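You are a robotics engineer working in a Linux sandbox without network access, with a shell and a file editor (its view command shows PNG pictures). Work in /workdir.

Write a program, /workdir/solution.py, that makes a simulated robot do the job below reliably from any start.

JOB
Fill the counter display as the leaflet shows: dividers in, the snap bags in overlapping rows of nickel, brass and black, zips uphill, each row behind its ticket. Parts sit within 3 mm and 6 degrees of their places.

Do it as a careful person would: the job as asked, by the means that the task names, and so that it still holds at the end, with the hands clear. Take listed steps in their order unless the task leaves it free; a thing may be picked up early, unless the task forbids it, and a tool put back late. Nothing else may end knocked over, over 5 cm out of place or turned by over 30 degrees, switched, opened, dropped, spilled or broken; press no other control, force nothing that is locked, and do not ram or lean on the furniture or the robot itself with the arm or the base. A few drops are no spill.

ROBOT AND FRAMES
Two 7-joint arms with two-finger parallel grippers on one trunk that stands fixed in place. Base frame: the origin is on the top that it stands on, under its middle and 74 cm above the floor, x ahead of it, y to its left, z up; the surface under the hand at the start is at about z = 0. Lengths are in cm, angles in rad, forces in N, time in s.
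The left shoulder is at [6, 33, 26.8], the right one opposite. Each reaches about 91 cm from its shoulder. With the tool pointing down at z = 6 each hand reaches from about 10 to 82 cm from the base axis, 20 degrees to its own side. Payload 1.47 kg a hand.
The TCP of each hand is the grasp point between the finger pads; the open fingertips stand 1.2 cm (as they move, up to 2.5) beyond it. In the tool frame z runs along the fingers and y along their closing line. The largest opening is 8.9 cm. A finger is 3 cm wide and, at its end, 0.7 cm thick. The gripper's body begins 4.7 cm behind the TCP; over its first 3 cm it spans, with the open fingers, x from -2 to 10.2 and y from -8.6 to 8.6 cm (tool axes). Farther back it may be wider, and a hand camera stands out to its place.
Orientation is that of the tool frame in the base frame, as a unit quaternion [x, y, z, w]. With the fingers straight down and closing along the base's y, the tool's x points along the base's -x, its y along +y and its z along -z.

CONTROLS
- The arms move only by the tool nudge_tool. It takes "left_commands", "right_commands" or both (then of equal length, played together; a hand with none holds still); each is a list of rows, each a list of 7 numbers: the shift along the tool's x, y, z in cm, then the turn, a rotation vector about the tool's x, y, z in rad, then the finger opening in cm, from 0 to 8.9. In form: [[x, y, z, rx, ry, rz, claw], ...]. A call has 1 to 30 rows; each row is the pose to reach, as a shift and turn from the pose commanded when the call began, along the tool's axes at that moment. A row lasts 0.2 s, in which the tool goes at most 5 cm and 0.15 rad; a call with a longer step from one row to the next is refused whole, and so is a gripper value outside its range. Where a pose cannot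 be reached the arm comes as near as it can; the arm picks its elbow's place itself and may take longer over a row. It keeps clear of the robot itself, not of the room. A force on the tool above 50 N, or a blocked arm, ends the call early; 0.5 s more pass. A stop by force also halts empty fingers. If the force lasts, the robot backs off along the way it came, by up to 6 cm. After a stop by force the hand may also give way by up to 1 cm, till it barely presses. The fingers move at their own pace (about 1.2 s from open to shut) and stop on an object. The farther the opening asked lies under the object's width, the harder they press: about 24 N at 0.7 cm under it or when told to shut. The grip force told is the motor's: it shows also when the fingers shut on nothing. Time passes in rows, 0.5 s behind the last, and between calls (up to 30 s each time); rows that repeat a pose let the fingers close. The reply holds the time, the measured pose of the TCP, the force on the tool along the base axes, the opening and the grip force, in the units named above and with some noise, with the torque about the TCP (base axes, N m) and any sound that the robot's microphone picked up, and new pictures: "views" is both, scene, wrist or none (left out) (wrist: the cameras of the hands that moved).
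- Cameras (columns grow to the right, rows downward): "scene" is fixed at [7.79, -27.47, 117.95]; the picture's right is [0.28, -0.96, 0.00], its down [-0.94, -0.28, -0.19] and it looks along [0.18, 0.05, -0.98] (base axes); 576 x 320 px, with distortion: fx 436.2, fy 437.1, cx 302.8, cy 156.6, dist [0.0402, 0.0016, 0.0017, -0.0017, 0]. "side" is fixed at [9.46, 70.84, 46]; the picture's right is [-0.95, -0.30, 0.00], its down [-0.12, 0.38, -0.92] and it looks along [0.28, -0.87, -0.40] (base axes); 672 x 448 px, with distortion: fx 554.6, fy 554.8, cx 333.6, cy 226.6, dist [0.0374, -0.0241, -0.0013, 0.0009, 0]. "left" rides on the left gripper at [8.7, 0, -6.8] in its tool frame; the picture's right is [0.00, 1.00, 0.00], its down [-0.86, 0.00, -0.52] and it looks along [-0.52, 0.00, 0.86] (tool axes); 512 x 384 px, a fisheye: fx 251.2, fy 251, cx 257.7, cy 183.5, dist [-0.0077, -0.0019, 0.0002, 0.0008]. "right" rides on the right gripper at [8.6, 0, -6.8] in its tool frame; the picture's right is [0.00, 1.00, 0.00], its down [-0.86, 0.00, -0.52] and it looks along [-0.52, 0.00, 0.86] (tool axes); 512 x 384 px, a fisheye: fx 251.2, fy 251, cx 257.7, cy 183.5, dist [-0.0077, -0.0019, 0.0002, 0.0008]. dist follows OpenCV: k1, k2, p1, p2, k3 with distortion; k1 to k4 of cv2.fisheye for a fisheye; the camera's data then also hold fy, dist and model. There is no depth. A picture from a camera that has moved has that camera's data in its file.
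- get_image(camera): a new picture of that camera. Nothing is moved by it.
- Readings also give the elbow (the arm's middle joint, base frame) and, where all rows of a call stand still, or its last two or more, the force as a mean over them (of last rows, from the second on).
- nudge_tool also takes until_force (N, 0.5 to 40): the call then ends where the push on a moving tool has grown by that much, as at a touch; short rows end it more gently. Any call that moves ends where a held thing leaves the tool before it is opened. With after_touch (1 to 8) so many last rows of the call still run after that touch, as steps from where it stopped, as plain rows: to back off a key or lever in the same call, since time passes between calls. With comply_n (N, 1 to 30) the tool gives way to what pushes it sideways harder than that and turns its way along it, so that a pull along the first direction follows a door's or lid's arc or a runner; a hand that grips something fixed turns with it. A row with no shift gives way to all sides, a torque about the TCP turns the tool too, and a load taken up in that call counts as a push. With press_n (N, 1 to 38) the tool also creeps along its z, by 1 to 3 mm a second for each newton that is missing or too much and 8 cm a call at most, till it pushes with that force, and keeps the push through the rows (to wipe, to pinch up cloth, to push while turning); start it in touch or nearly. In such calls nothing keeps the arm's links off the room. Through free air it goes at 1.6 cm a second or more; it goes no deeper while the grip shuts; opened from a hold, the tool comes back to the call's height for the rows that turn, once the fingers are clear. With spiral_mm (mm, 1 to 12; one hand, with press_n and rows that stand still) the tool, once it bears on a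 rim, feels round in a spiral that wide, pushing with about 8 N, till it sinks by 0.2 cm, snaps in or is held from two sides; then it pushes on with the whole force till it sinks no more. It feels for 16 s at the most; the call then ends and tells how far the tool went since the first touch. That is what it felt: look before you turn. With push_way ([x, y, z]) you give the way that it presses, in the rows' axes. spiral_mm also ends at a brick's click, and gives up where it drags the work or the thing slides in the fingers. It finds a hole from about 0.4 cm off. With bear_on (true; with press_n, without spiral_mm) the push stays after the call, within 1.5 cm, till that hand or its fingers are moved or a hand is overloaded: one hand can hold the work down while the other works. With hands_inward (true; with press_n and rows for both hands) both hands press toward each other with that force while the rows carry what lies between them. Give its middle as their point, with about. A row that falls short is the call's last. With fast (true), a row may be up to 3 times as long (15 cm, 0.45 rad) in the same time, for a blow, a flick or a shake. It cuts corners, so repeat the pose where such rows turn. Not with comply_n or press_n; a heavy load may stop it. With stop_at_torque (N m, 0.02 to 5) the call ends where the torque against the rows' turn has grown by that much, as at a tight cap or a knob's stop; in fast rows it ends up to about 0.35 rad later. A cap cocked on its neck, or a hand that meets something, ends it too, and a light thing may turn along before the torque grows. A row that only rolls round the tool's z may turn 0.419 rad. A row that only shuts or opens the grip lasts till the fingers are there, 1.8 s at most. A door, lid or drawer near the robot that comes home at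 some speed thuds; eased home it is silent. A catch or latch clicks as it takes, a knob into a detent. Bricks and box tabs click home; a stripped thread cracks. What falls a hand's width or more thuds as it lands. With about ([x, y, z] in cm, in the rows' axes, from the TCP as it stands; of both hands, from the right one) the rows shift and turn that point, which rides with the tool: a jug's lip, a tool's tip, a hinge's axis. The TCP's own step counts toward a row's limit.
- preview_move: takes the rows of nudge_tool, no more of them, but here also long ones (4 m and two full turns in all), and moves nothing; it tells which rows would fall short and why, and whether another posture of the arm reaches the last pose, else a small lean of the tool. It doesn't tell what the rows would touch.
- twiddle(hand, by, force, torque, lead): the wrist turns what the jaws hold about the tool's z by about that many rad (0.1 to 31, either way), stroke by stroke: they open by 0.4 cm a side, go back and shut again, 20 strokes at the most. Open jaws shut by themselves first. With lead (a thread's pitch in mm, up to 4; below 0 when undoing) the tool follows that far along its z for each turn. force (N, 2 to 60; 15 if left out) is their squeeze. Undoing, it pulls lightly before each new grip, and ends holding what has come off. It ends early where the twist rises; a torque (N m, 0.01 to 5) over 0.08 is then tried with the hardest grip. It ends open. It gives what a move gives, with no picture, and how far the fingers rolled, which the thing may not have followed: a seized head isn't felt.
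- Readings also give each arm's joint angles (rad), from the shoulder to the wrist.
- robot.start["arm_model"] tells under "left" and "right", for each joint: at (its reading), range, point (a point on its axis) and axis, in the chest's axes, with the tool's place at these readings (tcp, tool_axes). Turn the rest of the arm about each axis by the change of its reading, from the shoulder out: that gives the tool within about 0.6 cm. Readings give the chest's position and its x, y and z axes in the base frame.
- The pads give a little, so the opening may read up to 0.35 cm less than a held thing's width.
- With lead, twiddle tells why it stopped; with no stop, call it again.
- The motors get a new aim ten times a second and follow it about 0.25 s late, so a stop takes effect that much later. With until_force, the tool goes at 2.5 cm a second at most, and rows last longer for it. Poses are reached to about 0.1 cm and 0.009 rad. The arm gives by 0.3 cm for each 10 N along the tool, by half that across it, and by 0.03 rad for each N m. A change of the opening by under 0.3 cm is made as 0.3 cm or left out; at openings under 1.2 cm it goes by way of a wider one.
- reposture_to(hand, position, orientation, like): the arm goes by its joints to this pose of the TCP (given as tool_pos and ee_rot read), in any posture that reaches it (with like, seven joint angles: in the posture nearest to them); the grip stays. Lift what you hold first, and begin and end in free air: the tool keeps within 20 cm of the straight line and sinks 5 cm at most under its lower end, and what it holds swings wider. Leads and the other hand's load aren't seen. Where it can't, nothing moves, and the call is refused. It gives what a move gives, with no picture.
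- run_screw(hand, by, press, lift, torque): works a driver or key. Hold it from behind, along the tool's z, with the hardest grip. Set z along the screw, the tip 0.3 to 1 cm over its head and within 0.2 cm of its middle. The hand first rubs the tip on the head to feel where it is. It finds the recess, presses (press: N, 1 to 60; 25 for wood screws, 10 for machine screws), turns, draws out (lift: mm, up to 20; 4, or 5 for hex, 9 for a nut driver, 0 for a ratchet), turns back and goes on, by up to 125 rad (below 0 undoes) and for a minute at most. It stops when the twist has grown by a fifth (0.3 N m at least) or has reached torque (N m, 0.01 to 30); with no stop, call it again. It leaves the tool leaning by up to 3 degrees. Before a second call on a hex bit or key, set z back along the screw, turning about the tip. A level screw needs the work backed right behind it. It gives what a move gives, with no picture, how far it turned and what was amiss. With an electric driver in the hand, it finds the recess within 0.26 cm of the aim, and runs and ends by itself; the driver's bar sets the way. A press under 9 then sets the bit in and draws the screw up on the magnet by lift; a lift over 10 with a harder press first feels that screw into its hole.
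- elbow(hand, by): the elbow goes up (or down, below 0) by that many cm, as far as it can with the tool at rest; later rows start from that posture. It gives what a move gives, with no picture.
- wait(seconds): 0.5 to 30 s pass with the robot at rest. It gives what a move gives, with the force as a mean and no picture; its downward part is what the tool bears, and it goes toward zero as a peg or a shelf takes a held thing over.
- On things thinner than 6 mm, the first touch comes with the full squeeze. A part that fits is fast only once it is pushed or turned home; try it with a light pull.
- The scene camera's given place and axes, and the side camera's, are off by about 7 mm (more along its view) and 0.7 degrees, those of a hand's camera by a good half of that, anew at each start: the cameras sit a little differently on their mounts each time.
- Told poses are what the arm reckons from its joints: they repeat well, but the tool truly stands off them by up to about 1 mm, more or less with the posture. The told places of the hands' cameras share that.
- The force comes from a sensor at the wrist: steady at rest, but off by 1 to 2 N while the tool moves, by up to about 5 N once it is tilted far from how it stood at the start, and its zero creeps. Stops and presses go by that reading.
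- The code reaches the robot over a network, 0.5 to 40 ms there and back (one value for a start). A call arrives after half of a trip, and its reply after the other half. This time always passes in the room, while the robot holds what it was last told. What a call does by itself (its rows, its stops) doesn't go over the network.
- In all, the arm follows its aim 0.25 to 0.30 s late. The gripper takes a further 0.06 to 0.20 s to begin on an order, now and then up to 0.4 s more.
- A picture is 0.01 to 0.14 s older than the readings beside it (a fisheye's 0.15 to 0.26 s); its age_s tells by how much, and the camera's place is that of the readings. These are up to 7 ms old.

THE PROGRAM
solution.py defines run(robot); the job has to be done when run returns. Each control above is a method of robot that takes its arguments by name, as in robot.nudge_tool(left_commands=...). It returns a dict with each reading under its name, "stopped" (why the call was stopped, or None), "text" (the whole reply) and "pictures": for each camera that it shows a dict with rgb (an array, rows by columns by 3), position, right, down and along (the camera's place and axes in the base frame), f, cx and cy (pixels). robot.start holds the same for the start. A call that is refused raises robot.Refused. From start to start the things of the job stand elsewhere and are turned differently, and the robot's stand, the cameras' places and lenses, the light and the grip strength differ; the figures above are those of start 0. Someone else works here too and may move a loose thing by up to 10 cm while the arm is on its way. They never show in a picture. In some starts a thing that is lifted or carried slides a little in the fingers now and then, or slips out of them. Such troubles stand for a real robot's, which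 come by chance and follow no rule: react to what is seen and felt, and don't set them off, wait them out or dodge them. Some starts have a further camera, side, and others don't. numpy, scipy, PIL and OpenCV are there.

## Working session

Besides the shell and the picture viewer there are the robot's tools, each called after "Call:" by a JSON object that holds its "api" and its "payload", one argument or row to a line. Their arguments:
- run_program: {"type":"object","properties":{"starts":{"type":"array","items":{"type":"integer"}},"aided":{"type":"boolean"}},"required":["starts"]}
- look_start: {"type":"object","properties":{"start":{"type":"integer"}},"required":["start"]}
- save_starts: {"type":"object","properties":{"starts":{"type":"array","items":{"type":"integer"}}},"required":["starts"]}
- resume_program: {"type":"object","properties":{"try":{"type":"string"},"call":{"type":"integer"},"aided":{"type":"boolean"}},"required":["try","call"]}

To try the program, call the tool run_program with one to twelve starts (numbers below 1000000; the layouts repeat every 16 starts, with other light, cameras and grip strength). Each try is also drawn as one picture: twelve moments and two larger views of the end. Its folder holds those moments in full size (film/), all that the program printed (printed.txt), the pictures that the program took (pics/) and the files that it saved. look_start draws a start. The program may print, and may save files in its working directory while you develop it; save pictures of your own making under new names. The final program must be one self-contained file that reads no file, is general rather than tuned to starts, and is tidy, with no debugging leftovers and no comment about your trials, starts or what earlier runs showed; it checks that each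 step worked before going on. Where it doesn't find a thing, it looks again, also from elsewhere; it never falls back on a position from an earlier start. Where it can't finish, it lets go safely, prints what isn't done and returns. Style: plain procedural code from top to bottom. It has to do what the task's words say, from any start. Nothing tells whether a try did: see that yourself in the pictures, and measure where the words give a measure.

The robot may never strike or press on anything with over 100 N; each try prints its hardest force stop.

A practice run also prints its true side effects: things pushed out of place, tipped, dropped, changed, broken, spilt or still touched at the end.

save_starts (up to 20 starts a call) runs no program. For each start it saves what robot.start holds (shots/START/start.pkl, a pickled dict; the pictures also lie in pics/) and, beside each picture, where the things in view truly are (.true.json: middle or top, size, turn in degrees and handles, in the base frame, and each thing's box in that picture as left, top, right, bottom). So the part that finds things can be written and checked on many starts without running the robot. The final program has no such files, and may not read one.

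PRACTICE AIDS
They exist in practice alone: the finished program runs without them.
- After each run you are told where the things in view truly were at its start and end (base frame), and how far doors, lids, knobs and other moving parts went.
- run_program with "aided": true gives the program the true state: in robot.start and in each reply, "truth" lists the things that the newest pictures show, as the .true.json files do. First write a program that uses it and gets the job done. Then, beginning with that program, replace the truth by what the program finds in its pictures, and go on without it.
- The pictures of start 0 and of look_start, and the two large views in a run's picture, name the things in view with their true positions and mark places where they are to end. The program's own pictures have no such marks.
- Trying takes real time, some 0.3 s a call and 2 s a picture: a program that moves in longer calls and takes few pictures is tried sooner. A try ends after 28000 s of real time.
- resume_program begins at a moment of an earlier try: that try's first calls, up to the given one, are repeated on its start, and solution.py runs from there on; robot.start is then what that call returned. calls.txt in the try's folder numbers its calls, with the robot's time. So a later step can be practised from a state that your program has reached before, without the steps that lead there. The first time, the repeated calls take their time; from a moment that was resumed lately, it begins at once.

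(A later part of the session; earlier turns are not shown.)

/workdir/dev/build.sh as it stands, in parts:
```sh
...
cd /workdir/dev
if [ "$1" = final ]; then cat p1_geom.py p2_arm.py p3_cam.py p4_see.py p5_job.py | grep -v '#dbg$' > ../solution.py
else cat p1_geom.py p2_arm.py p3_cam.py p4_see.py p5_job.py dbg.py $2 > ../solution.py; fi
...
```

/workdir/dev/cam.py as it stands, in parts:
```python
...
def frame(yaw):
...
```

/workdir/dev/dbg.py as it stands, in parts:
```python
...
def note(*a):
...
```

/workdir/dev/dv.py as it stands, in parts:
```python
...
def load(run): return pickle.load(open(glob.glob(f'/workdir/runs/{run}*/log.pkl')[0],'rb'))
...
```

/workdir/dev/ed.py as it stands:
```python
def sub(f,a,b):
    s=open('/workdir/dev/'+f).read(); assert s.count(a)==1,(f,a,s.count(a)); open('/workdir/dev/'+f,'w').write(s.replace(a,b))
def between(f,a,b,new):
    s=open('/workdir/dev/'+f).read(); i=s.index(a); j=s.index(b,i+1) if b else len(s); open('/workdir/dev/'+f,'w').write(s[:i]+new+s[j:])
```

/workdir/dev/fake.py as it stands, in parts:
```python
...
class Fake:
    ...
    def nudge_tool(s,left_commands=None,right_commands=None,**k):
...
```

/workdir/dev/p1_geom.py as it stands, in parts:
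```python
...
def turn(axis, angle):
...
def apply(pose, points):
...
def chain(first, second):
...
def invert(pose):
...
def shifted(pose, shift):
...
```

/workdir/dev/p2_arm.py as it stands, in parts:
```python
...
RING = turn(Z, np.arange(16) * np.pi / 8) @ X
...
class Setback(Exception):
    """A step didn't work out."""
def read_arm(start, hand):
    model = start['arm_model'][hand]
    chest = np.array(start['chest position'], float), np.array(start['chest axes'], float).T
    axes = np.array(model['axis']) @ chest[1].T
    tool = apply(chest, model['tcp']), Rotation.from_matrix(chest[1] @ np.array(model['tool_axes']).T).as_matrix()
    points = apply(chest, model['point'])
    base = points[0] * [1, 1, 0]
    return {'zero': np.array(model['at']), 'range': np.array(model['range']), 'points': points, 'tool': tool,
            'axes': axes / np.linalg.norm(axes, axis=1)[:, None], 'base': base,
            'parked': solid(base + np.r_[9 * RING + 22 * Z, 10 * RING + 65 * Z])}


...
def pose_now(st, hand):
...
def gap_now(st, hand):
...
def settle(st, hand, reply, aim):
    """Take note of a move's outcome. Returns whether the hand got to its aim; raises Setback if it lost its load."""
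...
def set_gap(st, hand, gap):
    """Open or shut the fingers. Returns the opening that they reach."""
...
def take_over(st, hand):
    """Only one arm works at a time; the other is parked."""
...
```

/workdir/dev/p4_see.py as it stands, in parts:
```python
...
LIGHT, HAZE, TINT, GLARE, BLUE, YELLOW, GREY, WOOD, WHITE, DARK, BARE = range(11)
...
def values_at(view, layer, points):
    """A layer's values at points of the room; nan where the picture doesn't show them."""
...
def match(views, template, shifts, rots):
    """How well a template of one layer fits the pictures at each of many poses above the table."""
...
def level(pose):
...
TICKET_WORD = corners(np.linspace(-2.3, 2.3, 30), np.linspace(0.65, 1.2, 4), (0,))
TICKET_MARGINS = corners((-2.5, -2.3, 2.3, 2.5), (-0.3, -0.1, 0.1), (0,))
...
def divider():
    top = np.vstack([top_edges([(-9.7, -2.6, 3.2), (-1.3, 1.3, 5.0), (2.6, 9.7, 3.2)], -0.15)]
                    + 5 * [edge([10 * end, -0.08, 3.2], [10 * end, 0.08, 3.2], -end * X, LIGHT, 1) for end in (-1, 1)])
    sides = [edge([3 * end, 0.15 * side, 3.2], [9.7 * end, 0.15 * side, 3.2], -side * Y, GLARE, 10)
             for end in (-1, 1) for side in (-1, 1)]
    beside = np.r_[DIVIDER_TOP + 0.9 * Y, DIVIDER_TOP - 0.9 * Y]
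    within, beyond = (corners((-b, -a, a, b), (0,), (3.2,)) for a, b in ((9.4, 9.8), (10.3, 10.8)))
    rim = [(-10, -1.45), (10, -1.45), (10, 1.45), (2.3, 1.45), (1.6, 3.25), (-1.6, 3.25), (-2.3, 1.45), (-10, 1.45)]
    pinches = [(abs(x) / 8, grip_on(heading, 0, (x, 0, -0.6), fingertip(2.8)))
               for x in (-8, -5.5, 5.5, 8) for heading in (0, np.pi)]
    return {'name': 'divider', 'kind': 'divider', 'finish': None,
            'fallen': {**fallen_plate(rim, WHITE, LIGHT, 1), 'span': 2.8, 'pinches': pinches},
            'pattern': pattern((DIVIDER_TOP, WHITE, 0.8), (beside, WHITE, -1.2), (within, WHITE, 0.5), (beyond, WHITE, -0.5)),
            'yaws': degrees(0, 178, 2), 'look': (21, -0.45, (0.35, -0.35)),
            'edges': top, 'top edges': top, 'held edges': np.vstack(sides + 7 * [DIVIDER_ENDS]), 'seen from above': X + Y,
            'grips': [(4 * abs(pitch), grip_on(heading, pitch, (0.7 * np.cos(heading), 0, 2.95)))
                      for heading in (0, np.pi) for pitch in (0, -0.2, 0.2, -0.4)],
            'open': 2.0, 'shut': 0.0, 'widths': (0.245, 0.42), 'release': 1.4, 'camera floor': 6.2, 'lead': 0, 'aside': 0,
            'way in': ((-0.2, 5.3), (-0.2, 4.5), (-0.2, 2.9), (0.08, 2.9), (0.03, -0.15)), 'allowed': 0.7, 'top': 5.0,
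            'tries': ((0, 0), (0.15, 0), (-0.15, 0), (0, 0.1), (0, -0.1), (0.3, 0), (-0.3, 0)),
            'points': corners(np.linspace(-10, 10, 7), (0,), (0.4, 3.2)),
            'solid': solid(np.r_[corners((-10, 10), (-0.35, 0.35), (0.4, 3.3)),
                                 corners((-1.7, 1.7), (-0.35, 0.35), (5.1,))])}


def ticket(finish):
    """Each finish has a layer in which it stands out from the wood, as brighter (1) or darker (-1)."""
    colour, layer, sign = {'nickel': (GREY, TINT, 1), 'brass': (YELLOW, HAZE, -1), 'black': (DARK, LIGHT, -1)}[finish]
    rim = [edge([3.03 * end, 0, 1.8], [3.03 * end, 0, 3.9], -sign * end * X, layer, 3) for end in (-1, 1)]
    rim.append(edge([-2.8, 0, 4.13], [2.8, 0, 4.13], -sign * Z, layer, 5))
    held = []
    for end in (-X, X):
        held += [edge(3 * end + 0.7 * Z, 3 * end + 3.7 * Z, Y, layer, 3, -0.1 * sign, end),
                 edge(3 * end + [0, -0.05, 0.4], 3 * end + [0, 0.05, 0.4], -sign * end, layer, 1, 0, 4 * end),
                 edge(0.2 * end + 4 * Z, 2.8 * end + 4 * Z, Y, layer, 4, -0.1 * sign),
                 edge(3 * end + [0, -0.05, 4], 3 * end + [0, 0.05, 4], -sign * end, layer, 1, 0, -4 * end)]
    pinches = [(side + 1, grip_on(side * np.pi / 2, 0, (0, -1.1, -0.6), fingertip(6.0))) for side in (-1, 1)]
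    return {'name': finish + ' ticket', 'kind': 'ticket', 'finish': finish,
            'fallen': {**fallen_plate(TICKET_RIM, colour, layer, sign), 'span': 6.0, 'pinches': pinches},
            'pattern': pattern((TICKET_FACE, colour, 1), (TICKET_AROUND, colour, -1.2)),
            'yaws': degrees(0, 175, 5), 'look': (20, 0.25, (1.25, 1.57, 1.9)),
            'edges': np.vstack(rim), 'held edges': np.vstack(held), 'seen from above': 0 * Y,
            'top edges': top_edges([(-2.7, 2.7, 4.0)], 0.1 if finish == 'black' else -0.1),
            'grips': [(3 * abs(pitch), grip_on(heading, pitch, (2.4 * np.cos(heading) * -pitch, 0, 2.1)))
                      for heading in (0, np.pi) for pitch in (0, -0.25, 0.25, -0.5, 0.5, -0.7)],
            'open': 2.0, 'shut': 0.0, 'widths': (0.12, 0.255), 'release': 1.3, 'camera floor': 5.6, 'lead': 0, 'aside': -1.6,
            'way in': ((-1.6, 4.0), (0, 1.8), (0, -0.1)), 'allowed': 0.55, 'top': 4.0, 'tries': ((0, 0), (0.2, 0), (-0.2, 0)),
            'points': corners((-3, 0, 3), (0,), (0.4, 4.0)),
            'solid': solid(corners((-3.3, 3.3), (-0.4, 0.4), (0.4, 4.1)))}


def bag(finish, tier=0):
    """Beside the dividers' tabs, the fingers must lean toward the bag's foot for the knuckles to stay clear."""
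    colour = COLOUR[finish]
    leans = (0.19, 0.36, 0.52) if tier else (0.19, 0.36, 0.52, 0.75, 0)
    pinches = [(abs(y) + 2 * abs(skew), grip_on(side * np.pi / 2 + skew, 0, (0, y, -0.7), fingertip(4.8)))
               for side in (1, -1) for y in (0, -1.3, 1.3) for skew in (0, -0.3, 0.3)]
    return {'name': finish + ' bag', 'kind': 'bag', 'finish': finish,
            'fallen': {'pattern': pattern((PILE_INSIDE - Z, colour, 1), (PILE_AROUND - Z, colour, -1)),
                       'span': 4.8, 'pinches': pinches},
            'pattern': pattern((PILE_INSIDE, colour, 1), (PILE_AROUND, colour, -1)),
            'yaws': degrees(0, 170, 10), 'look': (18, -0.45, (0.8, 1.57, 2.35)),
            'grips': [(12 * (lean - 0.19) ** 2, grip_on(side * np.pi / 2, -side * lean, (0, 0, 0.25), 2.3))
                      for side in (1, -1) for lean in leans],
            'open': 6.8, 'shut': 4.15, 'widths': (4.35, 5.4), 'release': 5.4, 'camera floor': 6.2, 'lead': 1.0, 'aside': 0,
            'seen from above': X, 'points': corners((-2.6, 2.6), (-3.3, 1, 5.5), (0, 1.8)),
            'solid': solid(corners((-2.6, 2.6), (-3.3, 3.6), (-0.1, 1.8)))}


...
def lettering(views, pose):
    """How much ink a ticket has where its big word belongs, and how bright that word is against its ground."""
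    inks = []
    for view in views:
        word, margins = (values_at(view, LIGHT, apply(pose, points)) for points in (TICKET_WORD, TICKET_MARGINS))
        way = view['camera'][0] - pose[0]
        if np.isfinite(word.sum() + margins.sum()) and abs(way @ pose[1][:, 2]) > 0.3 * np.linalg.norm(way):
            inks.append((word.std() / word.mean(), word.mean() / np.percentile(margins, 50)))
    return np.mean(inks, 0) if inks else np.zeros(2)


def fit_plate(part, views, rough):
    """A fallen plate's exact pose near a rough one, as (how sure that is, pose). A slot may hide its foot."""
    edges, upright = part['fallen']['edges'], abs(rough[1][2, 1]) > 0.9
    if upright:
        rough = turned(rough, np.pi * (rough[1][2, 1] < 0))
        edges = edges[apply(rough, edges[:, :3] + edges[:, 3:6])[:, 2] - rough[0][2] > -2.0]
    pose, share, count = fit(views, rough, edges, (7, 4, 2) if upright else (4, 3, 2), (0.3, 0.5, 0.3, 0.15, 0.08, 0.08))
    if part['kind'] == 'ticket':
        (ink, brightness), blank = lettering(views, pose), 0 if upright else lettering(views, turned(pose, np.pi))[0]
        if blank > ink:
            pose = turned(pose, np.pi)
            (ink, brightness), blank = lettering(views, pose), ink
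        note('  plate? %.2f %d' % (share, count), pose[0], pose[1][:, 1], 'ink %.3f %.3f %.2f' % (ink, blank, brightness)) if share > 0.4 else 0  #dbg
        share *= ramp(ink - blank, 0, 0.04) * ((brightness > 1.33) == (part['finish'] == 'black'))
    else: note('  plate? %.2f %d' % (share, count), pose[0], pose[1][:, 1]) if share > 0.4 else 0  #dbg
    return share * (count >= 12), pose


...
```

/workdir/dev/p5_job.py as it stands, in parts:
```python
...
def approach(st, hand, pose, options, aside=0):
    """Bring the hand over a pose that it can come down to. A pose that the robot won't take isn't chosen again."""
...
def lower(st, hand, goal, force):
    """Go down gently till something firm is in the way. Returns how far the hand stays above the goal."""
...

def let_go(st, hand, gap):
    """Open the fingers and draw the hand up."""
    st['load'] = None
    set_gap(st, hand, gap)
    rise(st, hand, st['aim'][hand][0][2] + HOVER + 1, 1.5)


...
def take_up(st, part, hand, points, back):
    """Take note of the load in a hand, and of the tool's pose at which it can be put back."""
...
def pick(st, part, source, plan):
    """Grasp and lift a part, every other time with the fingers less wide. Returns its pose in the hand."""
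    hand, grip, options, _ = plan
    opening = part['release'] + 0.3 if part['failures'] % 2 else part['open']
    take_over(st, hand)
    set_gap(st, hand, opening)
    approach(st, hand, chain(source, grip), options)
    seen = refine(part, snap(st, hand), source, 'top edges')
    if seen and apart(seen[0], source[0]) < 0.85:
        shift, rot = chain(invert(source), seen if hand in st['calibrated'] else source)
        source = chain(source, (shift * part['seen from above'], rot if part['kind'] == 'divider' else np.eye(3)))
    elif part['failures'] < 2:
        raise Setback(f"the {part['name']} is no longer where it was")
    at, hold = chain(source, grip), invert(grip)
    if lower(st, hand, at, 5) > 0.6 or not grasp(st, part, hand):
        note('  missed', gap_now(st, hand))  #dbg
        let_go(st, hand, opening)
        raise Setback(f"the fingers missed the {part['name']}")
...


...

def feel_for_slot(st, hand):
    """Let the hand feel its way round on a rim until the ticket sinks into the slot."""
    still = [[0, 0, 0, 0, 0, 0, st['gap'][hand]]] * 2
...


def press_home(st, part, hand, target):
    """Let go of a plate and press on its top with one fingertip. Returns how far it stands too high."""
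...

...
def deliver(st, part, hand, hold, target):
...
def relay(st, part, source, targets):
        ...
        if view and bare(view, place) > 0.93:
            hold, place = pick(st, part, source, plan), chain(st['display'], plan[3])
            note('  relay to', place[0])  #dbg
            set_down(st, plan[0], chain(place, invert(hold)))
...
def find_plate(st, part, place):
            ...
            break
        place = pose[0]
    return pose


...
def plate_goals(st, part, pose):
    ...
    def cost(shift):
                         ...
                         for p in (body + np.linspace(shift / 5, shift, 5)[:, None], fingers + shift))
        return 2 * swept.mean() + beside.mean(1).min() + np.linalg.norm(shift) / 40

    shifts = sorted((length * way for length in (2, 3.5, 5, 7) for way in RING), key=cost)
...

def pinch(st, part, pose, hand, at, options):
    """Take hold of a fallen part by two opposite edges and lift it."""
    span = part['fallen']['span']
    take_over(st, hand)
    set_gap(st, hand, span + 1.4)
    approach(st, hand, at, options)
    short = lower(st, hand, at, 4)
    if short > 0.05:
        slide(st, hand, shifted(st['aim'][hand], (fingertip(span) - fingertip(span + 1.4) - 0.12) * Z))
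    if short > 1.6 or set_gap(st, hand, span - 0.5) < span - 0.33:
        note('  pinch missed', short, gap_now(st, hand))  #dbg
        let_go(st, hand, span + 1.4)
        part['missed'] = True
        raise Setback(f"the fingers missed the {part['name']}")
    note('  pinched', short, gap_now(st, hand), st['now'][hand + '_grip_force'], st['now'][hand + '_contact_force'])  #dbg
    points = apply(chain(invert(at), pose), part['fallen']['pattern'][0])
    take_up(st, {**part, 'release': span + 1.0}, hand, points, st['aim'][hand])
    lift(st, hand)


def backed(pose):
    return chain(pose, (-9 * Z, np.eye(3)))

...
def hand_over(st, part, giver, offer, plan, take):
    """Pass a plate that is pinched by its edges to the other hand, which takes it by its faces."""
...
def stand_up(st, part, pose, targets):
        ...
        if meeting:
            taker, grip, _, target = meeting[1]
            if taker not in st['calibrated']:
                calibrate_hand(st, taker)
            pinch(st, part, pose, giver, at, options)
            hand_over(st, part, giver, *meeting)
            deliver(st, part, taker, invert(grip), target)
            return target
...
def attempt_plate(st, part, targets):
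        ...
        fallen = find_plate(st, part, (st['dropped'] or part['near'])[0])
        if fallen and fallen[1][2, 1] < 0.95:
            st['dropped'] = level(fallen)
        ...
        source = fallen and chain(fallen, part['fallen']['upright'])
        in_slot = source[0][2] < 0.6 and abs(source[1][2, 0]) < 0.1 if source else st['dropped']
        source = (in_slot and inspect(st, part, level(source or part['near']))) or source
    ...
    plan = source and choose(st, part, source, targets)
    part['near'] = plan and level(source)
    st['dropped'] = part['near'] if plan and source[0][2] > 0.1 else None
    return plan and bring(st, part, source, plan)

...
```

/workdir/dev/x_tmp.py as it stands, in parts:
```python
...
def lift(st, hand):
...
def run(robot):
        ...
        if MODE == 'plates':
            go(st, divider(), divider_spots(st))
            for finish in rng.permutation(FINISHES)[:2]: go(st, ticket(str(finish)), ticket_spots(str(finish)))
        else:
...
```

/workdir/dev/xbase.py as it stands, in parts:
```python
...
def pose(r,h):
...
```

```bash
cd /workdir/dev; cat > t49.py <<'E'
from cases import *
import multiprocessing as mp
def probe(V,p):
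    o=[]
    for view in V:
        view.pop('layers',None)
        word, margins = (values_at(view, LIGHT, apply(p, points)) for points in (TICKET_WORD, TICKET_MARGINS))
        way = view['camera'][0] - p[0]
        if np.isfinite(word.sum() + margins.sum()) and abs(way @ p[1][:, 2]) > 0.3 * np.linalg.norm(way):
            o.append((word.mean()/np.median(margins), np.median(margins), word.mean()))
    return np.mean(o,0).round(2)
import re
def one(d):
    L=pickle.load(open(d+'/log.pkl','rb')); out=[]; seen=set()
    for l in open(d+'/notes.txt'):
        m=re.match(r'\[(\d+)\|\d+\]\s+plate\? (\S+) \d+ \[(.*?)\] \[(.*?)\] ink (\S+) (\S+) (\S+)',l)
        if not m or float(m[2])<0.6: continue
        k=int(m[1]); c=np.array(m[3].split(),float); up=np.array(m[4].split(),float)
        T=[t for t in L[k]['truth'] if t['name'].endswith(' ticket') and np.linalg.norm(t['centre']-c)<0.6]
        if not T or 'brass' in T[0]['name'] or (T[0]['name'],T[0]['tilt']//20) in seen: continue
        seen.add((T[0]['name'],T[0]['tilt']//20))
        x=turn(Z,np.radians(T[0]['yaw']))@X; x-=up*(x@up); x/=np.linalg.norm(x)
        out.append((T[0]['name'][:5],d[-3:],T[0]['tilt'],*probe([e['view'] for e in L[k-3:k+1]],(c,np.stack([x,up,np.cross(x,up)],1)))))
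    return out
R=sum(mp.Pool(2).map(one,sorted(glob.glob('/workdir/runs/034*'))),[])
for r in sorted(R): print(*r,end=' | ')
E
python3 t49.py
```

```text
black 112 5 1.19 0.32 0.38 | black 113 90 1.45 0.41 0.6 | black 113 115 1.62 0.41 0.66 | black 114 90 1.41 0.43 0.61 | black 117 90 1.4 0.45 0.63 | black 119 83 1.49 0.42 0.62 | black 119 158 1.04 0.28 0.29 | black 120 0 1.26 0.33 0.41 | black 120 93 1.44 0.5 0.72 | black 121 97 1.65 0.42 0.69 | black 122 90 1.5 0.44 0.65 | black 124 84 1.45 0.37 0.53 | black 126 0 1.49 0.26 0.38 | nicke 112 0 1.24 0.48 0.6 | nicke 114 0 1.13 0.48 0.54 | nicke 114 90 0.83 0.78 0.65 | nicke 120 99 0.88 0.75 0.66 | nicke 122 97 0.85 0.79 0.67 | nicke 126 0 1.09 0.57 0.62 | 
```

```bash
cd /workdir/dev; cat > e25.py <<'E'
from ed import *
f='p4_see.py'
sub(f,"and how bright that word is against its ground","and how pale the ground of that word is")
sub(f,"word.mean() / np.percentile(margins, 50)","np.median(margins) ** 2 / word.mean()")
s=open(f).read().replace("(ink, brightness)","(ink, pale)").replace("(ink, blank, brightness)","(ink, blank, pale)"); open(f,'w').write(s)
sub(f,"((brightness > 1.33) == (part['finish'] == 'black'))","((pale < 0.33 + 0.22 * pose[1][2, 2]) == (part['finish'] == 'black'))")
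sub(f,"'span': 2.8,","'span': 2.8, 'give': 0.25,")
sub(f,"'span': 6.0,","'span': 6.0, 'give': 0.18,")
sub(f,"'span': 4.8,","'span': 4.8, 'give': 0.33,")
f='p2_arm.py'
sub(f,"np.r_[9 * RING + 22 * Z, 10 * RING + 65 * Z]","np.r_[11 * RING + 10 * Z, 11 * RING + 65 * Z]")
f='p5_job.py'
sub(f,"""        place = pose[0]
    return pose
""","""        place = pose[0]
    return shifted(level(pose), 0.12 * Z) if pose[0][2] < 0.33 and pose[1][2, 2] > 0.98 else pose
""")
sub(f,"np.linalg.norm(shift) / 40\n","np.linalg.norm(shift) / 40 - downhill\n")
sub(f,"        return 2 * swept.mean()","        downhill = np.clip(2 * pose[1][:, 2] @ shift / np.linalg.norm(shift), -0.5, 0.3)\n        return 2 * swept.mean()")
between(f,"def pinch(","def backed(",'''def pinch(st, part, pose, hand, at, options):
    """Take hold of a fallen part by two opposite edges and lift it. Returns the tool's pose in the part's frame."""
    span = part['fallen']['span']
    take_over(st, hand)
    set_gap(st, hand, span + 1.2)
    approach(st, hand, at, options)
    short = lower(st, hand, at, 4)
    if 0.05 < short < 1.6 and part['kind'] != 'bag':
        bear(st, hand, [span + 1.2] * 4 + [span - 0.5] * 6, press_n=5)
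    if short > 1.6 or set_gap(st, hand, span - 0.5) < span - part['fallen']['give']:
        note('  pinch missed %.2f' % short, gap_now(st, hand), st['now'][hand + '_contact_force'])  #dbg
        let_go(st, hand, span + 1.2)
        part['missed'] = True
        raise Setback(f"the fingers missed the {part['name']}")
    note('  pinched %.2f' % short, gap_now(st, hand), st['now'][hand + '_grip_force'], st['now'][hand + '_contact_force'])  #dbg
    grip = chain(invert(pose), st['aim'][hand])
    take_up(st, {**part, 'release': span + 1.0}, hand, apply(invert(grip), part['fallen']['pattern'][0]), st['aim'][hand])
    lift(st, hand)
    return grip


''')
between(f,"def feel_for_slot(","def press_home(","")
sub(f,"                feel_for_slot(st, hand)\n","                bear(st, hand, [part['shut']] * 2, press_n=6, spiral_mm=5, push_way=(-at[1][2]).tolist())\n")
sub(f,"def let_go(",'''def bear(st, hand, gaps, **pressing):
    """Let the hand press on what is under it, for one row at each of the finger openings."""
    reply = st['robot'].nudge_tool(**{hand + '_commands': [[0, 0, 0, 0, 0, 0, gap] for gap in gaps]}, **pressing)
    note('  spiral' if 'spiral_mm' in pressing else '  bear', pose_now({'now': reply}, hand)[0] - pose_now(st, hand)[0], reply['time_s'] - st['now']['time_s'])  #dbg
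    st['gap'][hand] = gaps[-1]
    settle(st, hand, reply, pose_now({'now': reply}, hand))


def let_go(''')
sub(f,"""            pinch(st, part, pose, giver, at, options)
            hand_over(st, part, giver, *meeting)
            deliver(st, part, taker, invert(grip), target)""","""            depth = (pinch(st, part, pose, giver, at, options)[0] - grip[0]) @ grip[1][:, 2]
            hand_over(st, part, giver, chain(offer, (depth * Z, np.eye(3))), plan, take)
            deliver(st, part, taker, invert(plan[1]), plan[3])""")
sub(f,"""            taker, grip, _, target = meeting[1]
""","""            offer, plan, take = meeting
            taker = plan[0]
""")
sub(f,"""plan[3])
            return target""","""plan[3])
            return plan[3]""")
sub(f,"if fallen and fallen[1][2, 1] < 0.95:","if fallen and fallen[1][2, 1] < 0.66:")
sub(f,"in_slot = source[0][2] < 0.6 and abs(source[1][2, 0]) < 0.1 if source else st['dropped']","in_slot = source[0][2] < 0.6 and source[1][2, 2] > 0.98 if source else st['dropped']")
sub(f,"""    part['near'] = plan and level(source)
    st['dropped'] = part['near'] if plan and source[0][2] > 0.1 else None
""","""    part['near'] = st['dropped'] = plan and level(source)
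""")
sub(f,"""    at, hold = chain(source, grip), invert(grip)
""","""    at, hold = chain(source, grip), invert(grip)
    if source[1][2, 2] < 0.99:
        lower(st, hand, shifted(at, 3 * source[1][:, 2]), 5)
""")
E
python3 e25.py; grep -n "def bear" -A8 p5_job.py | head -3;  (cat x_rec.py; echo "MODE, FAR = 'plates', [0, 0, 0, 0.25]") > x_tmp.py; sed -i 's/^            go(st, divider(), divider_spots(st))$/            go(st, divider(), divider_spots(st)); go(st, divider(), divider_spots(st), False)/; s/for finish in rng.permutation(FINISHES)\[:2\]/for finish in ("brass", "black", "nickel")/' x_tmp.py x_rec.py; ./build.sh dev x_tmp.py
```

```text
228:def bear(st, hand, gaps, **pressing):
229-    """Let the hand press on what is under it, for one row at each of the finger openings."""
230-    reply = st['robot'].nudge_tool(**{hand + '_commands': [[0, 0, 0, 0, 0, 0, gap] for gap in gaps]}, **pressing)
1885 ../solution.py
```

```bash
cd /workdir; ls; wc -l dev/p*.py; cat dev/build.sh; cat dev/x_tmp.py
```

```text
dev
dev_bak1
dev_bak2
dev_bak3
dev_bak4
dev_bak5
dev_bak6
dev_bak7
pics
runs
shots
solution.py
start0
v
  125 dev/p1_geom.py
  284 dev/p2_arm.py
   97 dev/p3_cam.py
  462 dev/p4_see.py
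  790 dev/p5_job.py
 1758 total
#!/bin/bash
cd /workdir/dev
if [ "$1" = final ]; then cat p1_geom.py p2_arm.py p3_cam.py p4_see.py p5_job.py | grep -v '#dbg$' > ../solution.py
else cat p1_geom.py p2_arm.py p3_cam.py p4_see.py p5_job.py dbg.py $2 > ../solution.py; fi
python3 -c "import ast;src=open('/workdir/solution.py').read();exec(compile(src,'s','exec'),{})" && wc -l ../solution.py
# dev harness: drop parts on purpose (in motion), let the program recover
_lift = lift
DROP = {'on': False}
def lift(st, hand):
    if not DROP['on']: return _lift(st, hand)
    DROP['on'] = False
    rng = DROP['rng']; shut = st['gap'][hand]; robot = st['robot']
    _lift(st, hand); here = st['aim'][hand]
    way = (st['display'][0] - here[0]) * [1, 1, 0]
    far = rng.choice(FAR)
    if far:
        goal = shifted(here, way * far + [rng.normal() * 2, rng.normal() * 2, 2])
        if can_slide(st, hand, goal): slide(st, hand, goal)
        here = st['aim'][hand]
    way = turn(Z, rng.normal() * 0.5) @ way / np.linalg.norm(way)
    step, k = rng.uniform(1.0, 3.0), rng.integers(1, 4); n = k + 3
    if far: step /= 3
    goal = here[0] + way * step * n + Z * rng.uniform(0, 1), turn(Z, rng.uniform(-0.09, 0.09) * n * min(1, step / 1.5)) @ here[1]
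    rows, _ = rows_to(st, hand, goal, step * 1.01)
    for r in rows[min(k, len(rows) - 1):]: r[6] = shut + 1.5
    note('DROP', st['load']['name'], far, step, k, len(rows))
    st['now'] = robot.nudge_tool(**{hand + '_commands': rows}); st['aim'][hand] = pose_now(st, hand)
    st['now'] = robot.nudge_tool(**{hand + '_commands': [[0, 0, 0, 0, 0, 0, shut + 1.5]]})
    settle(st, hand, robot.nudge_tool(**{hand + '_commands': [[0, 0, 0, 0, 0, 0, shut]]}), pose_now(st, hand))
def go(st, part, spots, drop=True):
    DROP['on'] = drop
    try:
        fill(st, part, spots); note('RECOVERED', part['name'], part['failures']) if drop else 0
    except Setback as reason: note('GAVE UP', reason)
def run(robot):
    st = begin(robot); watch(st)
    DROP['rng'] = rng = np.random.default_rng(int(abs(robot.start['pictures']['scene']['position'][0] * 1000 + robot.start['left_tool_pos'][1] * 77)))
    try:
        survey(st)
        if MODE == 'plates':
            go(st, divider(), divider_spots(st)); go(st, divider(), divider_spots(st), False)
            for finish in ("brass", "black", "nickel"): go(st, ticket(str(finish)), ticket_spots(str(finish)))
        else:
            for _ in range(2): go(st, divider(), divider_spots(st), False)
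            chosen = rng.permutation(9)[:3]
            for k, (tier, finish) in enumerate((t, f) for t in (2, 1, 0) for f in FINISHES):
                if k <= chosen.max(): go(st, bag(finish, tier), [(0, bag_spot(finish, tier))], k in chosen)
    except Setback as reason: note('GAVE UP', reason)
    finally:
        finish_log(st)
MOST_FAILURES = 8
MODE, FAR = 'plates', [0, 0, 0, 0.25]
```

```bash
cd /workdir; cat dev/p1_geom.py dev/p2_arm.py
```

```text
"""Fill the counter display: dividers, three tiers of snap bags from the back, then the tickets.

Lengths are in cm and angles in rad. A pose is a pair (position, rotation matrix).
The display's frame has x to the right, y uphill and z up, seen from its ticket side.
"""
import cv2
import numpy as np
from scipy import ndimage
from scipy.optimize import least_squares
from scipy.spatial import ConvexHull
from scipy.spatial.distance import cdist
from scipy.spatial.transform import Rotation

HANDS = ('left', 'right')
FINISHES = ('nickel', 'brass', 'black')
X, Y, Z = np.eye(3)
TABLE = np.zeros(3), np.eye(3)

# The display.
LANE_X = {'nickel': -8.26, 'brass': 0.0, 'black': 8.26}
SLOT_X = 4.136
SLOPE = np.arctan(0.409)
RAMP_Y = (-9.36, -3.53, 2.30, 11.05)
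STRIP_Y = (-4.02, 1.83, 10.40)
FLOOR_Z, WALL_Z = 0.4, 2.8
POCKET_Y, POCKET_Z = -10.61, 1.56


# ---------------------------------------------------------------- geometry

def turn(axis, angle):
    x, y, z = axis
    k, angle = np.array([[0, -z, y], [z, 0, -x], [-y, x, 0]]), np.asarray(angle)[..., None, None]
    return np.eye(3) + np.sin(angle) * k + (1 - np.cos(angle)) * k @ k


def rotvec(rot):
    return Rotation.from_matrix(rot).as_rotvec()


def rotmat(vector):
    angle = np.linalg.norm(vector)
    return turn(vector / angle, angle) if angle > 1e-12 else np.eye(3)


def wrap(angle, period=2 * np.pi):
    return (angle + period / 2) % period - period / 2


def flat_pose(x, y, yaw, z=0.0):
    return np.array([x, y, z], float), turn(Z, yaw)


def yaw_of(rot):
    return np.arctan2(rot[1, 0], rot[0, 0])


def apply(pose, points):
    return np.asarray(points, float) @ pose[1].T + pose[0]


def chain(first, second):
    return apply(first, second[0]), first[1] @ second[1]


def invert(pose):
    return -pose[0] @ pose[1], pose[1].T


def shifted(pose, shift):
    return pose[0] + shift, pose[1]


def turned(pose, angle):
    return pose[0], pose[1] @ turn(Z, angle)


def apart(a, b):
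    return np.hypot(a[0] - b[0], a[1] - b[1])


def tool_down(heading, pitch=0.0):
    """Fingers down, the camera looking toward heading; pitch swings the fingers that way too."""
    return turn(Z, heading) @ turn(Y, -pitch) @ np.diag([-1.0, 1.0, -1.0])


def corners(xs, ys, zs):
    return np.array([[x, y, z] for x in xs for y in ys for z in zs], float)


def solid(points):
    """The planes of the convex hull of the points."""
    return np.unique(ConvexHull(points).equations.round(6), axis=0)


def placed(pose, planes):
    normals = planes[:, :3] @ pose[1].T
    return np.c_[normals, planes[:, 3] - normals @ pose[0]]


def distances(points, solids):
    """How far a cloud of points, or each of several clouds, keeps from each solid."""
    return [(points @ s[:, :3].T + s[:, 3]).max(-1).min(-1) for s in solids]


def clearance(points, solids):
    return min(distances(np.atleast_2d(points), solids), default=99.0)


def hidden(eye, points, solids):
    """Which points have one of the solids between them and the eye."""
    way = eye - points
    reach = np.linalg.norm(way, axis=-1)
    way = way / reach[..., None]
    out = np.zeros(points.shape[:-1], bool)
    for s in solids:
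        rate = way @ s[:, :3].T
        rate = np.where(np.abs(rate) < 1e-9, 1e-9, rate)
        t = -(points @ s[:, :3].T + s[:, 3]) / rate
        enter = np.maximum(np.where(rate < 0, t, -1e9).max(-1), 0)
        leave = np.minimum(np.where(rate > 0, t, 1e9).min(-1), reach)
        out |= leave > enter + 0.06
    return out


# ---------------------------------------------------------------- arms

CARRY_FLOOR = 7.5
HIGH = 33.0
WALL_X = 71.0
RING = turn(Z, np.arange(16) * np.pi / 8) @ X
# Posture families: the joint that is held, its value, a seed for the wrist's bend, and a cost.
FAMILIES = ((2, 0.0, 1.2, 0.0), (4, 2.5, -0.7, 0.5), (4, -2.5, -0.7, 0.5), (2, 0.7, 1.2, 0.7), (2, -0.7, 1.2, 0.7),
            (4, 2.0, -0.9, 1.0), (4, -2.0, -0.9, 1.0), (4, 2.85, -0.5, 0.6), (4, -2.85, -0.5, 0.6))


class Setback(Exception):
    """A step didn't work out."""


def read_arm(start, hand):
    model = start['arm_model'][hand]
    chest = np.array(start['chest position'], float), np.array(start['chest axes'], float).T
    axes = np.array(model['axis']) @ chest[1].T
    tool = apply(chest, model['tcp']), Rotation.from_matrix(chest[1] @ np.array(model['tool_axes']).T).as_matrix()
    points = apply(chest, model['point'])
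    base = points[0] * [1, 1, 0]
    return {'zero': np.array(model['at']), 'range': np.array(model['range']), 'points': points, 'tool': tool,
            'axes': axes / np.linalg.norm(axes, axis=1)[:, None], 'base': base,
            'parked': solid(base + np.r_[11 * RING + 10 * Z, 11 * RING + 65 * Z])}


def forward(arm, joints):
    """The tool's pose, and a point and the axis of each joint, for one posture or a row of postures."""
    rot, shift = np.eye(3), np.zeros(3)
    points, axes = np.zeros((2, *joints.shape, 3))
    for i in range(7):
        points[..., i, :], axes[..., i, :] = rot @ arm['points'][i] + shift, rot @ arm['axes'][i]
        rot = rot @ turn(arm['axes'][i], joints[..., i] - arm['zero'][i])
        shift = points[..., i, :] - rot @ arm['points'][i]
    return (rot @ arm['tool'][0] + shift, rot @ arm['tool'][1]), points, axes


def inverse(arm, pose, seed, held_joint):
    """Joints that reach the pose from the seed with one joint held, or None."""
    joints = np.array(seed, float)
    free = [i for i in range(7) if i != held_joint]
    for _ in range(30):
        (p, rot), points, axes = forward(arm, joints)
        miss = np.r_[(pose[0] - p) / 30, rotvec(pose[1] @ rot.T)]
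        if np.abs(miss).max() < 3e-4:
            joints[[0, 2, 4, 6]] = wrap(joints[[0, 2, 4, 6]])
            return joints
        jac = np.r_[np.cross(axes, p - points).T / 30, axes.T][:, free]
        step = np.linalg.solve(jac.T @ jac + 1e-4 * np.eye(6), jac.T @ miss)
        joints[free] += step * min(1, 0.4 / np.abs(step).max())
    return None


def family_seed(arm, pose, family):
    joint, value, bend, _ = family
    wrist = pose[0] - 22 * pose[1][:, 2] - arm['base']
    seed = np.array([0, -0.6 + np.hypot(*wrist[:2]) / 45, 0, 3.4 - np.hypot(*wrist[:2]) / 32, 0, bend, 0])
    seed[joint] = value
    now = forward(arm, seed)[0][0] - arm['base']
    seed[0] = wrap(np.arctan2(wrist[1], wrist[0]) - np.arctan2(now[1], now[0])) * np.sign(arm['axes'][0][2])
    rest = forward(arm, seed)[0][1].T @ pose[1]
    seed[6] = np.arctan2(rest[1, 0] - rest[0, 1], rest[0, 0] + rest[1, 1])
    seed[6] *= np.sign(arm['axes'][6] @ arm['tool'][1][:, 2])
    return seed


def strain(arm, joints):
    """How near a posture is to a joint's end or to a singular pose; inf where it is unusable."""
    if joints is None:
        return np.inf
    margin = np.minimum(joints - arm['range'][:, 0], arm['range'][:, 1] - joints)
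    if margin.min() < 0.04 or joints[3] < 0.6 or joints[1] < -1.35 or abs(joints[0]) > 2.3:
        return np.inf
    return (3 * np.exp(-margin / 0.07).sum() + 4 * np.exp(-(joints[5] / 0.27) ** 2)
            + 3 * np.exp(-(joints[3] - 0.6) / 0.15) + 2 * max(0, -joints[1] - 0.9))


def fingertip(gap):
    """How far the fingertips stand beyond the TCP at this opening."""
    return np.sqrt(5.5 ** 2 - (gap / 2 - 0.894) ** 2) - 3.0


def hand_points(gap):
    """Points on the outside of the fingers, knuckles, body, camera and wrist, in the tool's frame."""
    g, tip = gap / 2, fingertip(gap)
    rings = [(1.5, g + 0.75, tip), (1.7, g + 1.6, tip - 3.7), (1.3, g + 4.1, tip - 6.1),
             (2.2, 5.6, -4.7), (3.0, 5.8, -9), (3.2, 3.2, -15), (3.5, 3.5, -21), (4.5, 4.5, -27)]
    points = [corners((-a, 0, a), (-b, b), (z,)) for a, b, z in rings]
    camera = [corners((x,), (-1.9, 1.9), (z,)) for x, z in ((7.3, -7.5), (10.2, -5.9), (10.2, -9))]
    wrist = [corners((-4.5, 4.5), (0,), (-15, -21, -27)), corners((0,), (-4.5, 4.5), (-15, -21))]
    return np.vstack(points + camera + wrist)


def stand_solids(st):
    """The arms' columns, with the distance that the robot keeps from them, the camera post and the back wall."""
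    columns = [solid(st['arms'][h]['base'] + np.r_[7.9 * RING - Z, 7.9 * RING + 33 * Z]) for h in HANDS]
    return columns + [solid(np.r_[6 * RING - Z, 6 * RING + 6 * Z]), solid(corners((-11, 9.5), (-4, 4), (7, 13.5))),
                      solid(np.r_[3.5 * RING, 3.5 * RING + [-14, 0, 65]]),
                      solid(corners((WALL_X, WALL_X + 60), (-200, 200), (0, 200)))]


def tall_solids(st):
    return st['stand'] + st['tall']


def margins(st, hand, joints, points):
    """For each posture: the hand's height, and how far it and the elbow keep from the upper arms and tall things."""
    (place, rot), pivots, axes = forward(st['arms'][hand], joints)
    cloud = points @ rot.transpose(0, 2, 1) + place[:, None]
    upper = pivots[:, None, 1] + np.clip((cloud - pivots[:, None, 1]) @ axes[:, 2, :, None], 0, 30) * axes[:, None, 2]
    elbow = pivots[:, None, 3] + 7 * np.r_[np.eye(3), -np.eye(3)]
    return np.stack([cloud[..., 2].min(1), np.linalg.norm(cloud - upper, axis=2).min(1) - 8,
                     *distances(np.concatenate([cloud, elbow], 1), [st['arms'][other(hand)]['parked'], *tall_solids(st)])], 1)


def postures(st, hand, poses, gap):
    """Postures that take the hand through the poses with local moves, as (cost, joints at the first)."""
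    arm, points = st['arms'][hand], hand_points(gap)
    if any(clearance(apply(pose, points), tall_solids(st)) < 0 or apart(pose[0] - 24 * pose[1][:, 2], arm['base']) > 73
           for pose in poses):
        return []
    found = []
    for family in FAMILIES:
        if len(found) >= 2 and family[3] > min(f[0] for f in found):
            continue
        path = [inverse(arm, poses[0], family_seed(arm, poses[0], family), family[0])]
        for pose in poses[1:]:
            path.append(None if path[-1] is None else inverse(arm, pose, path[-1], family[0]))
        cost = max(strain(arm, joints) for joints in path)
        if cost < np.inf and np.ptp(path, axis=0).max() < 1.3:
            room = margins(st, hand, np.array(path), points)[:, 1:].min()
            if room >= 0:
                found.append((cost + family[3] + 2 * np.exp(-room / 0.7), path[0]))
    return sorted(found, key=lambda f: f[0])


def other(hand):
    return HANDS[1 - HANDS.index(hand)]


def joints_now(st, hand):
    return np.array(st['now'][hand + '_joint angles'])


def pose_now(st, hand):
    now = st['now']
    return np.array(now[hand + '_tool_pos'], float), Rotation.from_quat(now[hand + '_ee_rot']).as_matrix()


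def gap_now(st, hand):
    return st['now'][hand + '_finger_gap']


def effort(a, b):
    return 0.15 * np.abs(a - b).max(-1) + 0.06 * np.abs(a - b).sum(-1)


def settle(st, hand, reply, aim):
    """Take note of a move's outcome. Returns whether the hand got to its aim; raises Setback if it lost its load."""
    st['now'] = reply
    arrived = not reply['stopped'] and np.linalg.norm(aim[0] - pose_now(st, hand)[0]) < 0.6
    st['aim'][hand] = aim if arrived else pose_now(st, hand)
    if st['load'] and ('left the tool' in (reply['stopped'] or '') or gap_now(st, hand) < st['load']['least gap']):
        name, st['load'], st['dropped'] = st['load']['name'], None, flat_pose(*st['aim'][hand][0][:2], 0)
        st['falls'].append((name, st['dropped']))
        raise Setback(f'the {name} slipped out of the fingers')
    return arrived


def rows_to(st, hand, pose, step):
    """The first call's rows on the straight way to the pose, and whether they get there."""
    shift, rot = chain(invert(st['aim'][hand]), pose)
    move = np.r_[shift, rotvec(rot)]
    count = int(np.ceil(max(1, np.linalg.norm(shift) / step, np.linalg.norm(move[3:]) / min(0.12, step * 0.15))))
    return [[*map(float, move * k / count), st['gap'][hand]] for k in range(1, min(count, 30) + 1)], count <= 30


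def slide(st, hand, pose, step=3.0, **guard):
    """Move the tool straight to the pose. Returns whether it got there without a stop."""
    while True:
        rows, last = rows_to(st, hand, pose, step)
        aim = chain(st['aim'][hand], (np.array(rows[-1][:3]), rotmat(np.array(rows[-1][3:6]))))
        arrived = settle(st, hand, st['robot'].nudge_tool(**{hand + '_commands': rows}, **guard), aim)
        if last or not arrived:
            return arrived


def can_slide(st, hand, pose):
    rows = rows_to(st, hand, pose, 1.5)[0]
    return 'fall short' not in st['robot'].preview_move(**{hand + '_commands': rows})['text']


def set_gap(st, hand, gap):
    """Open or shut the fingers. Returns the opening that they reach."""
    if gap != st['gap'][hand]:
        st['gap'][hand] = float(gap)
        st['now'] = st['robot'].nudge_tool(**{hand + '_commands': [[0, 0, 0, 0, 0, 0, float(gap)]]})
    return gap_now(st, hand)


def route(st, hand, goal, points):
    """Postures that lead clear of everything from where the arm is to the goal, or None."""
    start, limits = joints_now(st, hand), st['arms'][hand]['range']
    ends = margins(st, hand, np.array([start, goal]), points).min(0)
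    floor = CARRY_FLOOR if st['surveyed'] else HIGH - 5
    least = np.minimum(ends - 0.2, [floor] + [2.0] * (len(ends) - 1))

    def clear(a, b):
        return (margins(st, hand, np.linspace(a, b, 4 + int(9 * np.abs(a - b).max())), points) > least).all()

    if clear(start, goal):
        return [goal]
    stops = []
    for near, far in ((start, goal), (goal, start)):
        detours = st['dice'].normal(size=(70, 7)) * [0.3, 0.3, 0.3, 0.3, 0.3, 0.3, 0.4] - [0, 0, 0, 0.3, 0, 0, 0]
        share, size = st['dice'].uniform([[0], [0.3]], [[0.6], [1.5]], (70, 2, 1)).transpose(1, 0, 2)
        tries = np.clip(near + (far - near) * share ** 2 / 0.6 + detours * size, limits[:, 0] + 0.1, limits[:, 1] - 0.1)
        stops.append([near] + [q for q in tries if strain(st['arms'][hand], q) < 5 and clear(near, q)])
    pairs = sorted(((a, b) for a in stops[0] for b in stops[1]),
                   key=lambda p: effort(start, p[0]) + effort(*p) + effort(p[1], goal)
                   + 0.25 * ((p[0] is not start) + (p[1] is not goal)))
    for a, b in pairs[1:500]:
        if clear(a, b):
            return [q for q in (a, b) if q is not start and q is not goal] + [goal]
    return None


def swing(st, hand, joints, pose=None, splits=3):
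    """Go by the joints to a posture, in shorter pieces where the robot won't take it whole. Returns whether it did."""
    robot, here = st['robot'], joints_now(st, hand)
    pose = pose or forward(st['arms'][hand], joints)[0]
    try:
        reply = robot.reposture_to(hand=hand, position=pose[0].tolist(), like=joints.tolist(),
                                   orientation=Rotation.from_matrix(pose[1]).as_quat().tolist())
    except robot.Refused:
        if np.abs(joints - here).max() < 0.5 or not splits:
            return np.abs(joints - here).max() < 1.2 and can_slide(st, hand, pose) and slide(st, hand, pose)
        return swing(st, hand, (here + joints) / 2, None, splits - 1) and swing(st, hand, joints, pose, splits - 1)
    arrived = settle(st, hand, reply, pose)
    if reply['stopped']:
        place = st['aim'][hand][0]
        st['tall'].append(solid(np.r_[place + 6 * RING + 3 * Z, place * [1, 1, 0] + 6 * RING]))
        rise(st, hand, place[2] + 8)
    return arrived


def travel(st, hand, pose, options):
    """Take the hand through free air to the pose, in the best of the given postures. Returns whether it got there."""
    take_over(st, hand)
    points = np.vstack([hand_points(gap_now(st, hand)), st['load']['points'] if st['load'] else np.zeros((0, 3))])
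    options = sorted(options, key=lambda o: o[0] + effort(o[1], joints_now(st, hand)))
    for _, goal in (options[:3] * 2)[:4]:
        path = route(st, hand, goal, points)
        note('  route', path and len(path), goal) if not path or len(path) > 1 else 0  #dbg
        if path and all(swing(st, hand, joints, pose if joints is goal else None) for joints in path):
            return True
    return False


def rise(st, hand, height, step=3.0):
    here = st['aim'][hand]
    if here[0][2] < height - 0.2:
        slide(st, hand, shifted(here, (height - here[0][2]) * Z), step)


def park(st, hand):
    """Swing an arm out to its own side, above everything on the table."""
    base = st['arms'][hand]['base']
    side = np.sign(base[1])
    rise(st, hand, 12)
    tries = [(base + [10, 44 * side, HIGH], tool_down(side * heading)) for heading in (0, -1.5, 3, -3)]
    options = [(o[0] + effort(o[1], joints_now(st, hand)), pose, o) for pose in tries
               for o in postures(st, hand, [pose], 8.9)[:1]]
    return any(travel(st, hand, pose, [o]) for _, pose, o in sorted(options, key=lambda o: o[0]))


def take_over(st, hand):
    """Only one arm works at a time; the other is parked."""
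    if st['working'] != hand:
        st['working'] = other(hand)
        if not park(st, other(hand)):
            raise Setback(f"the {other(hand)} arm can't get out of the way")
        st['working'] = hand
```

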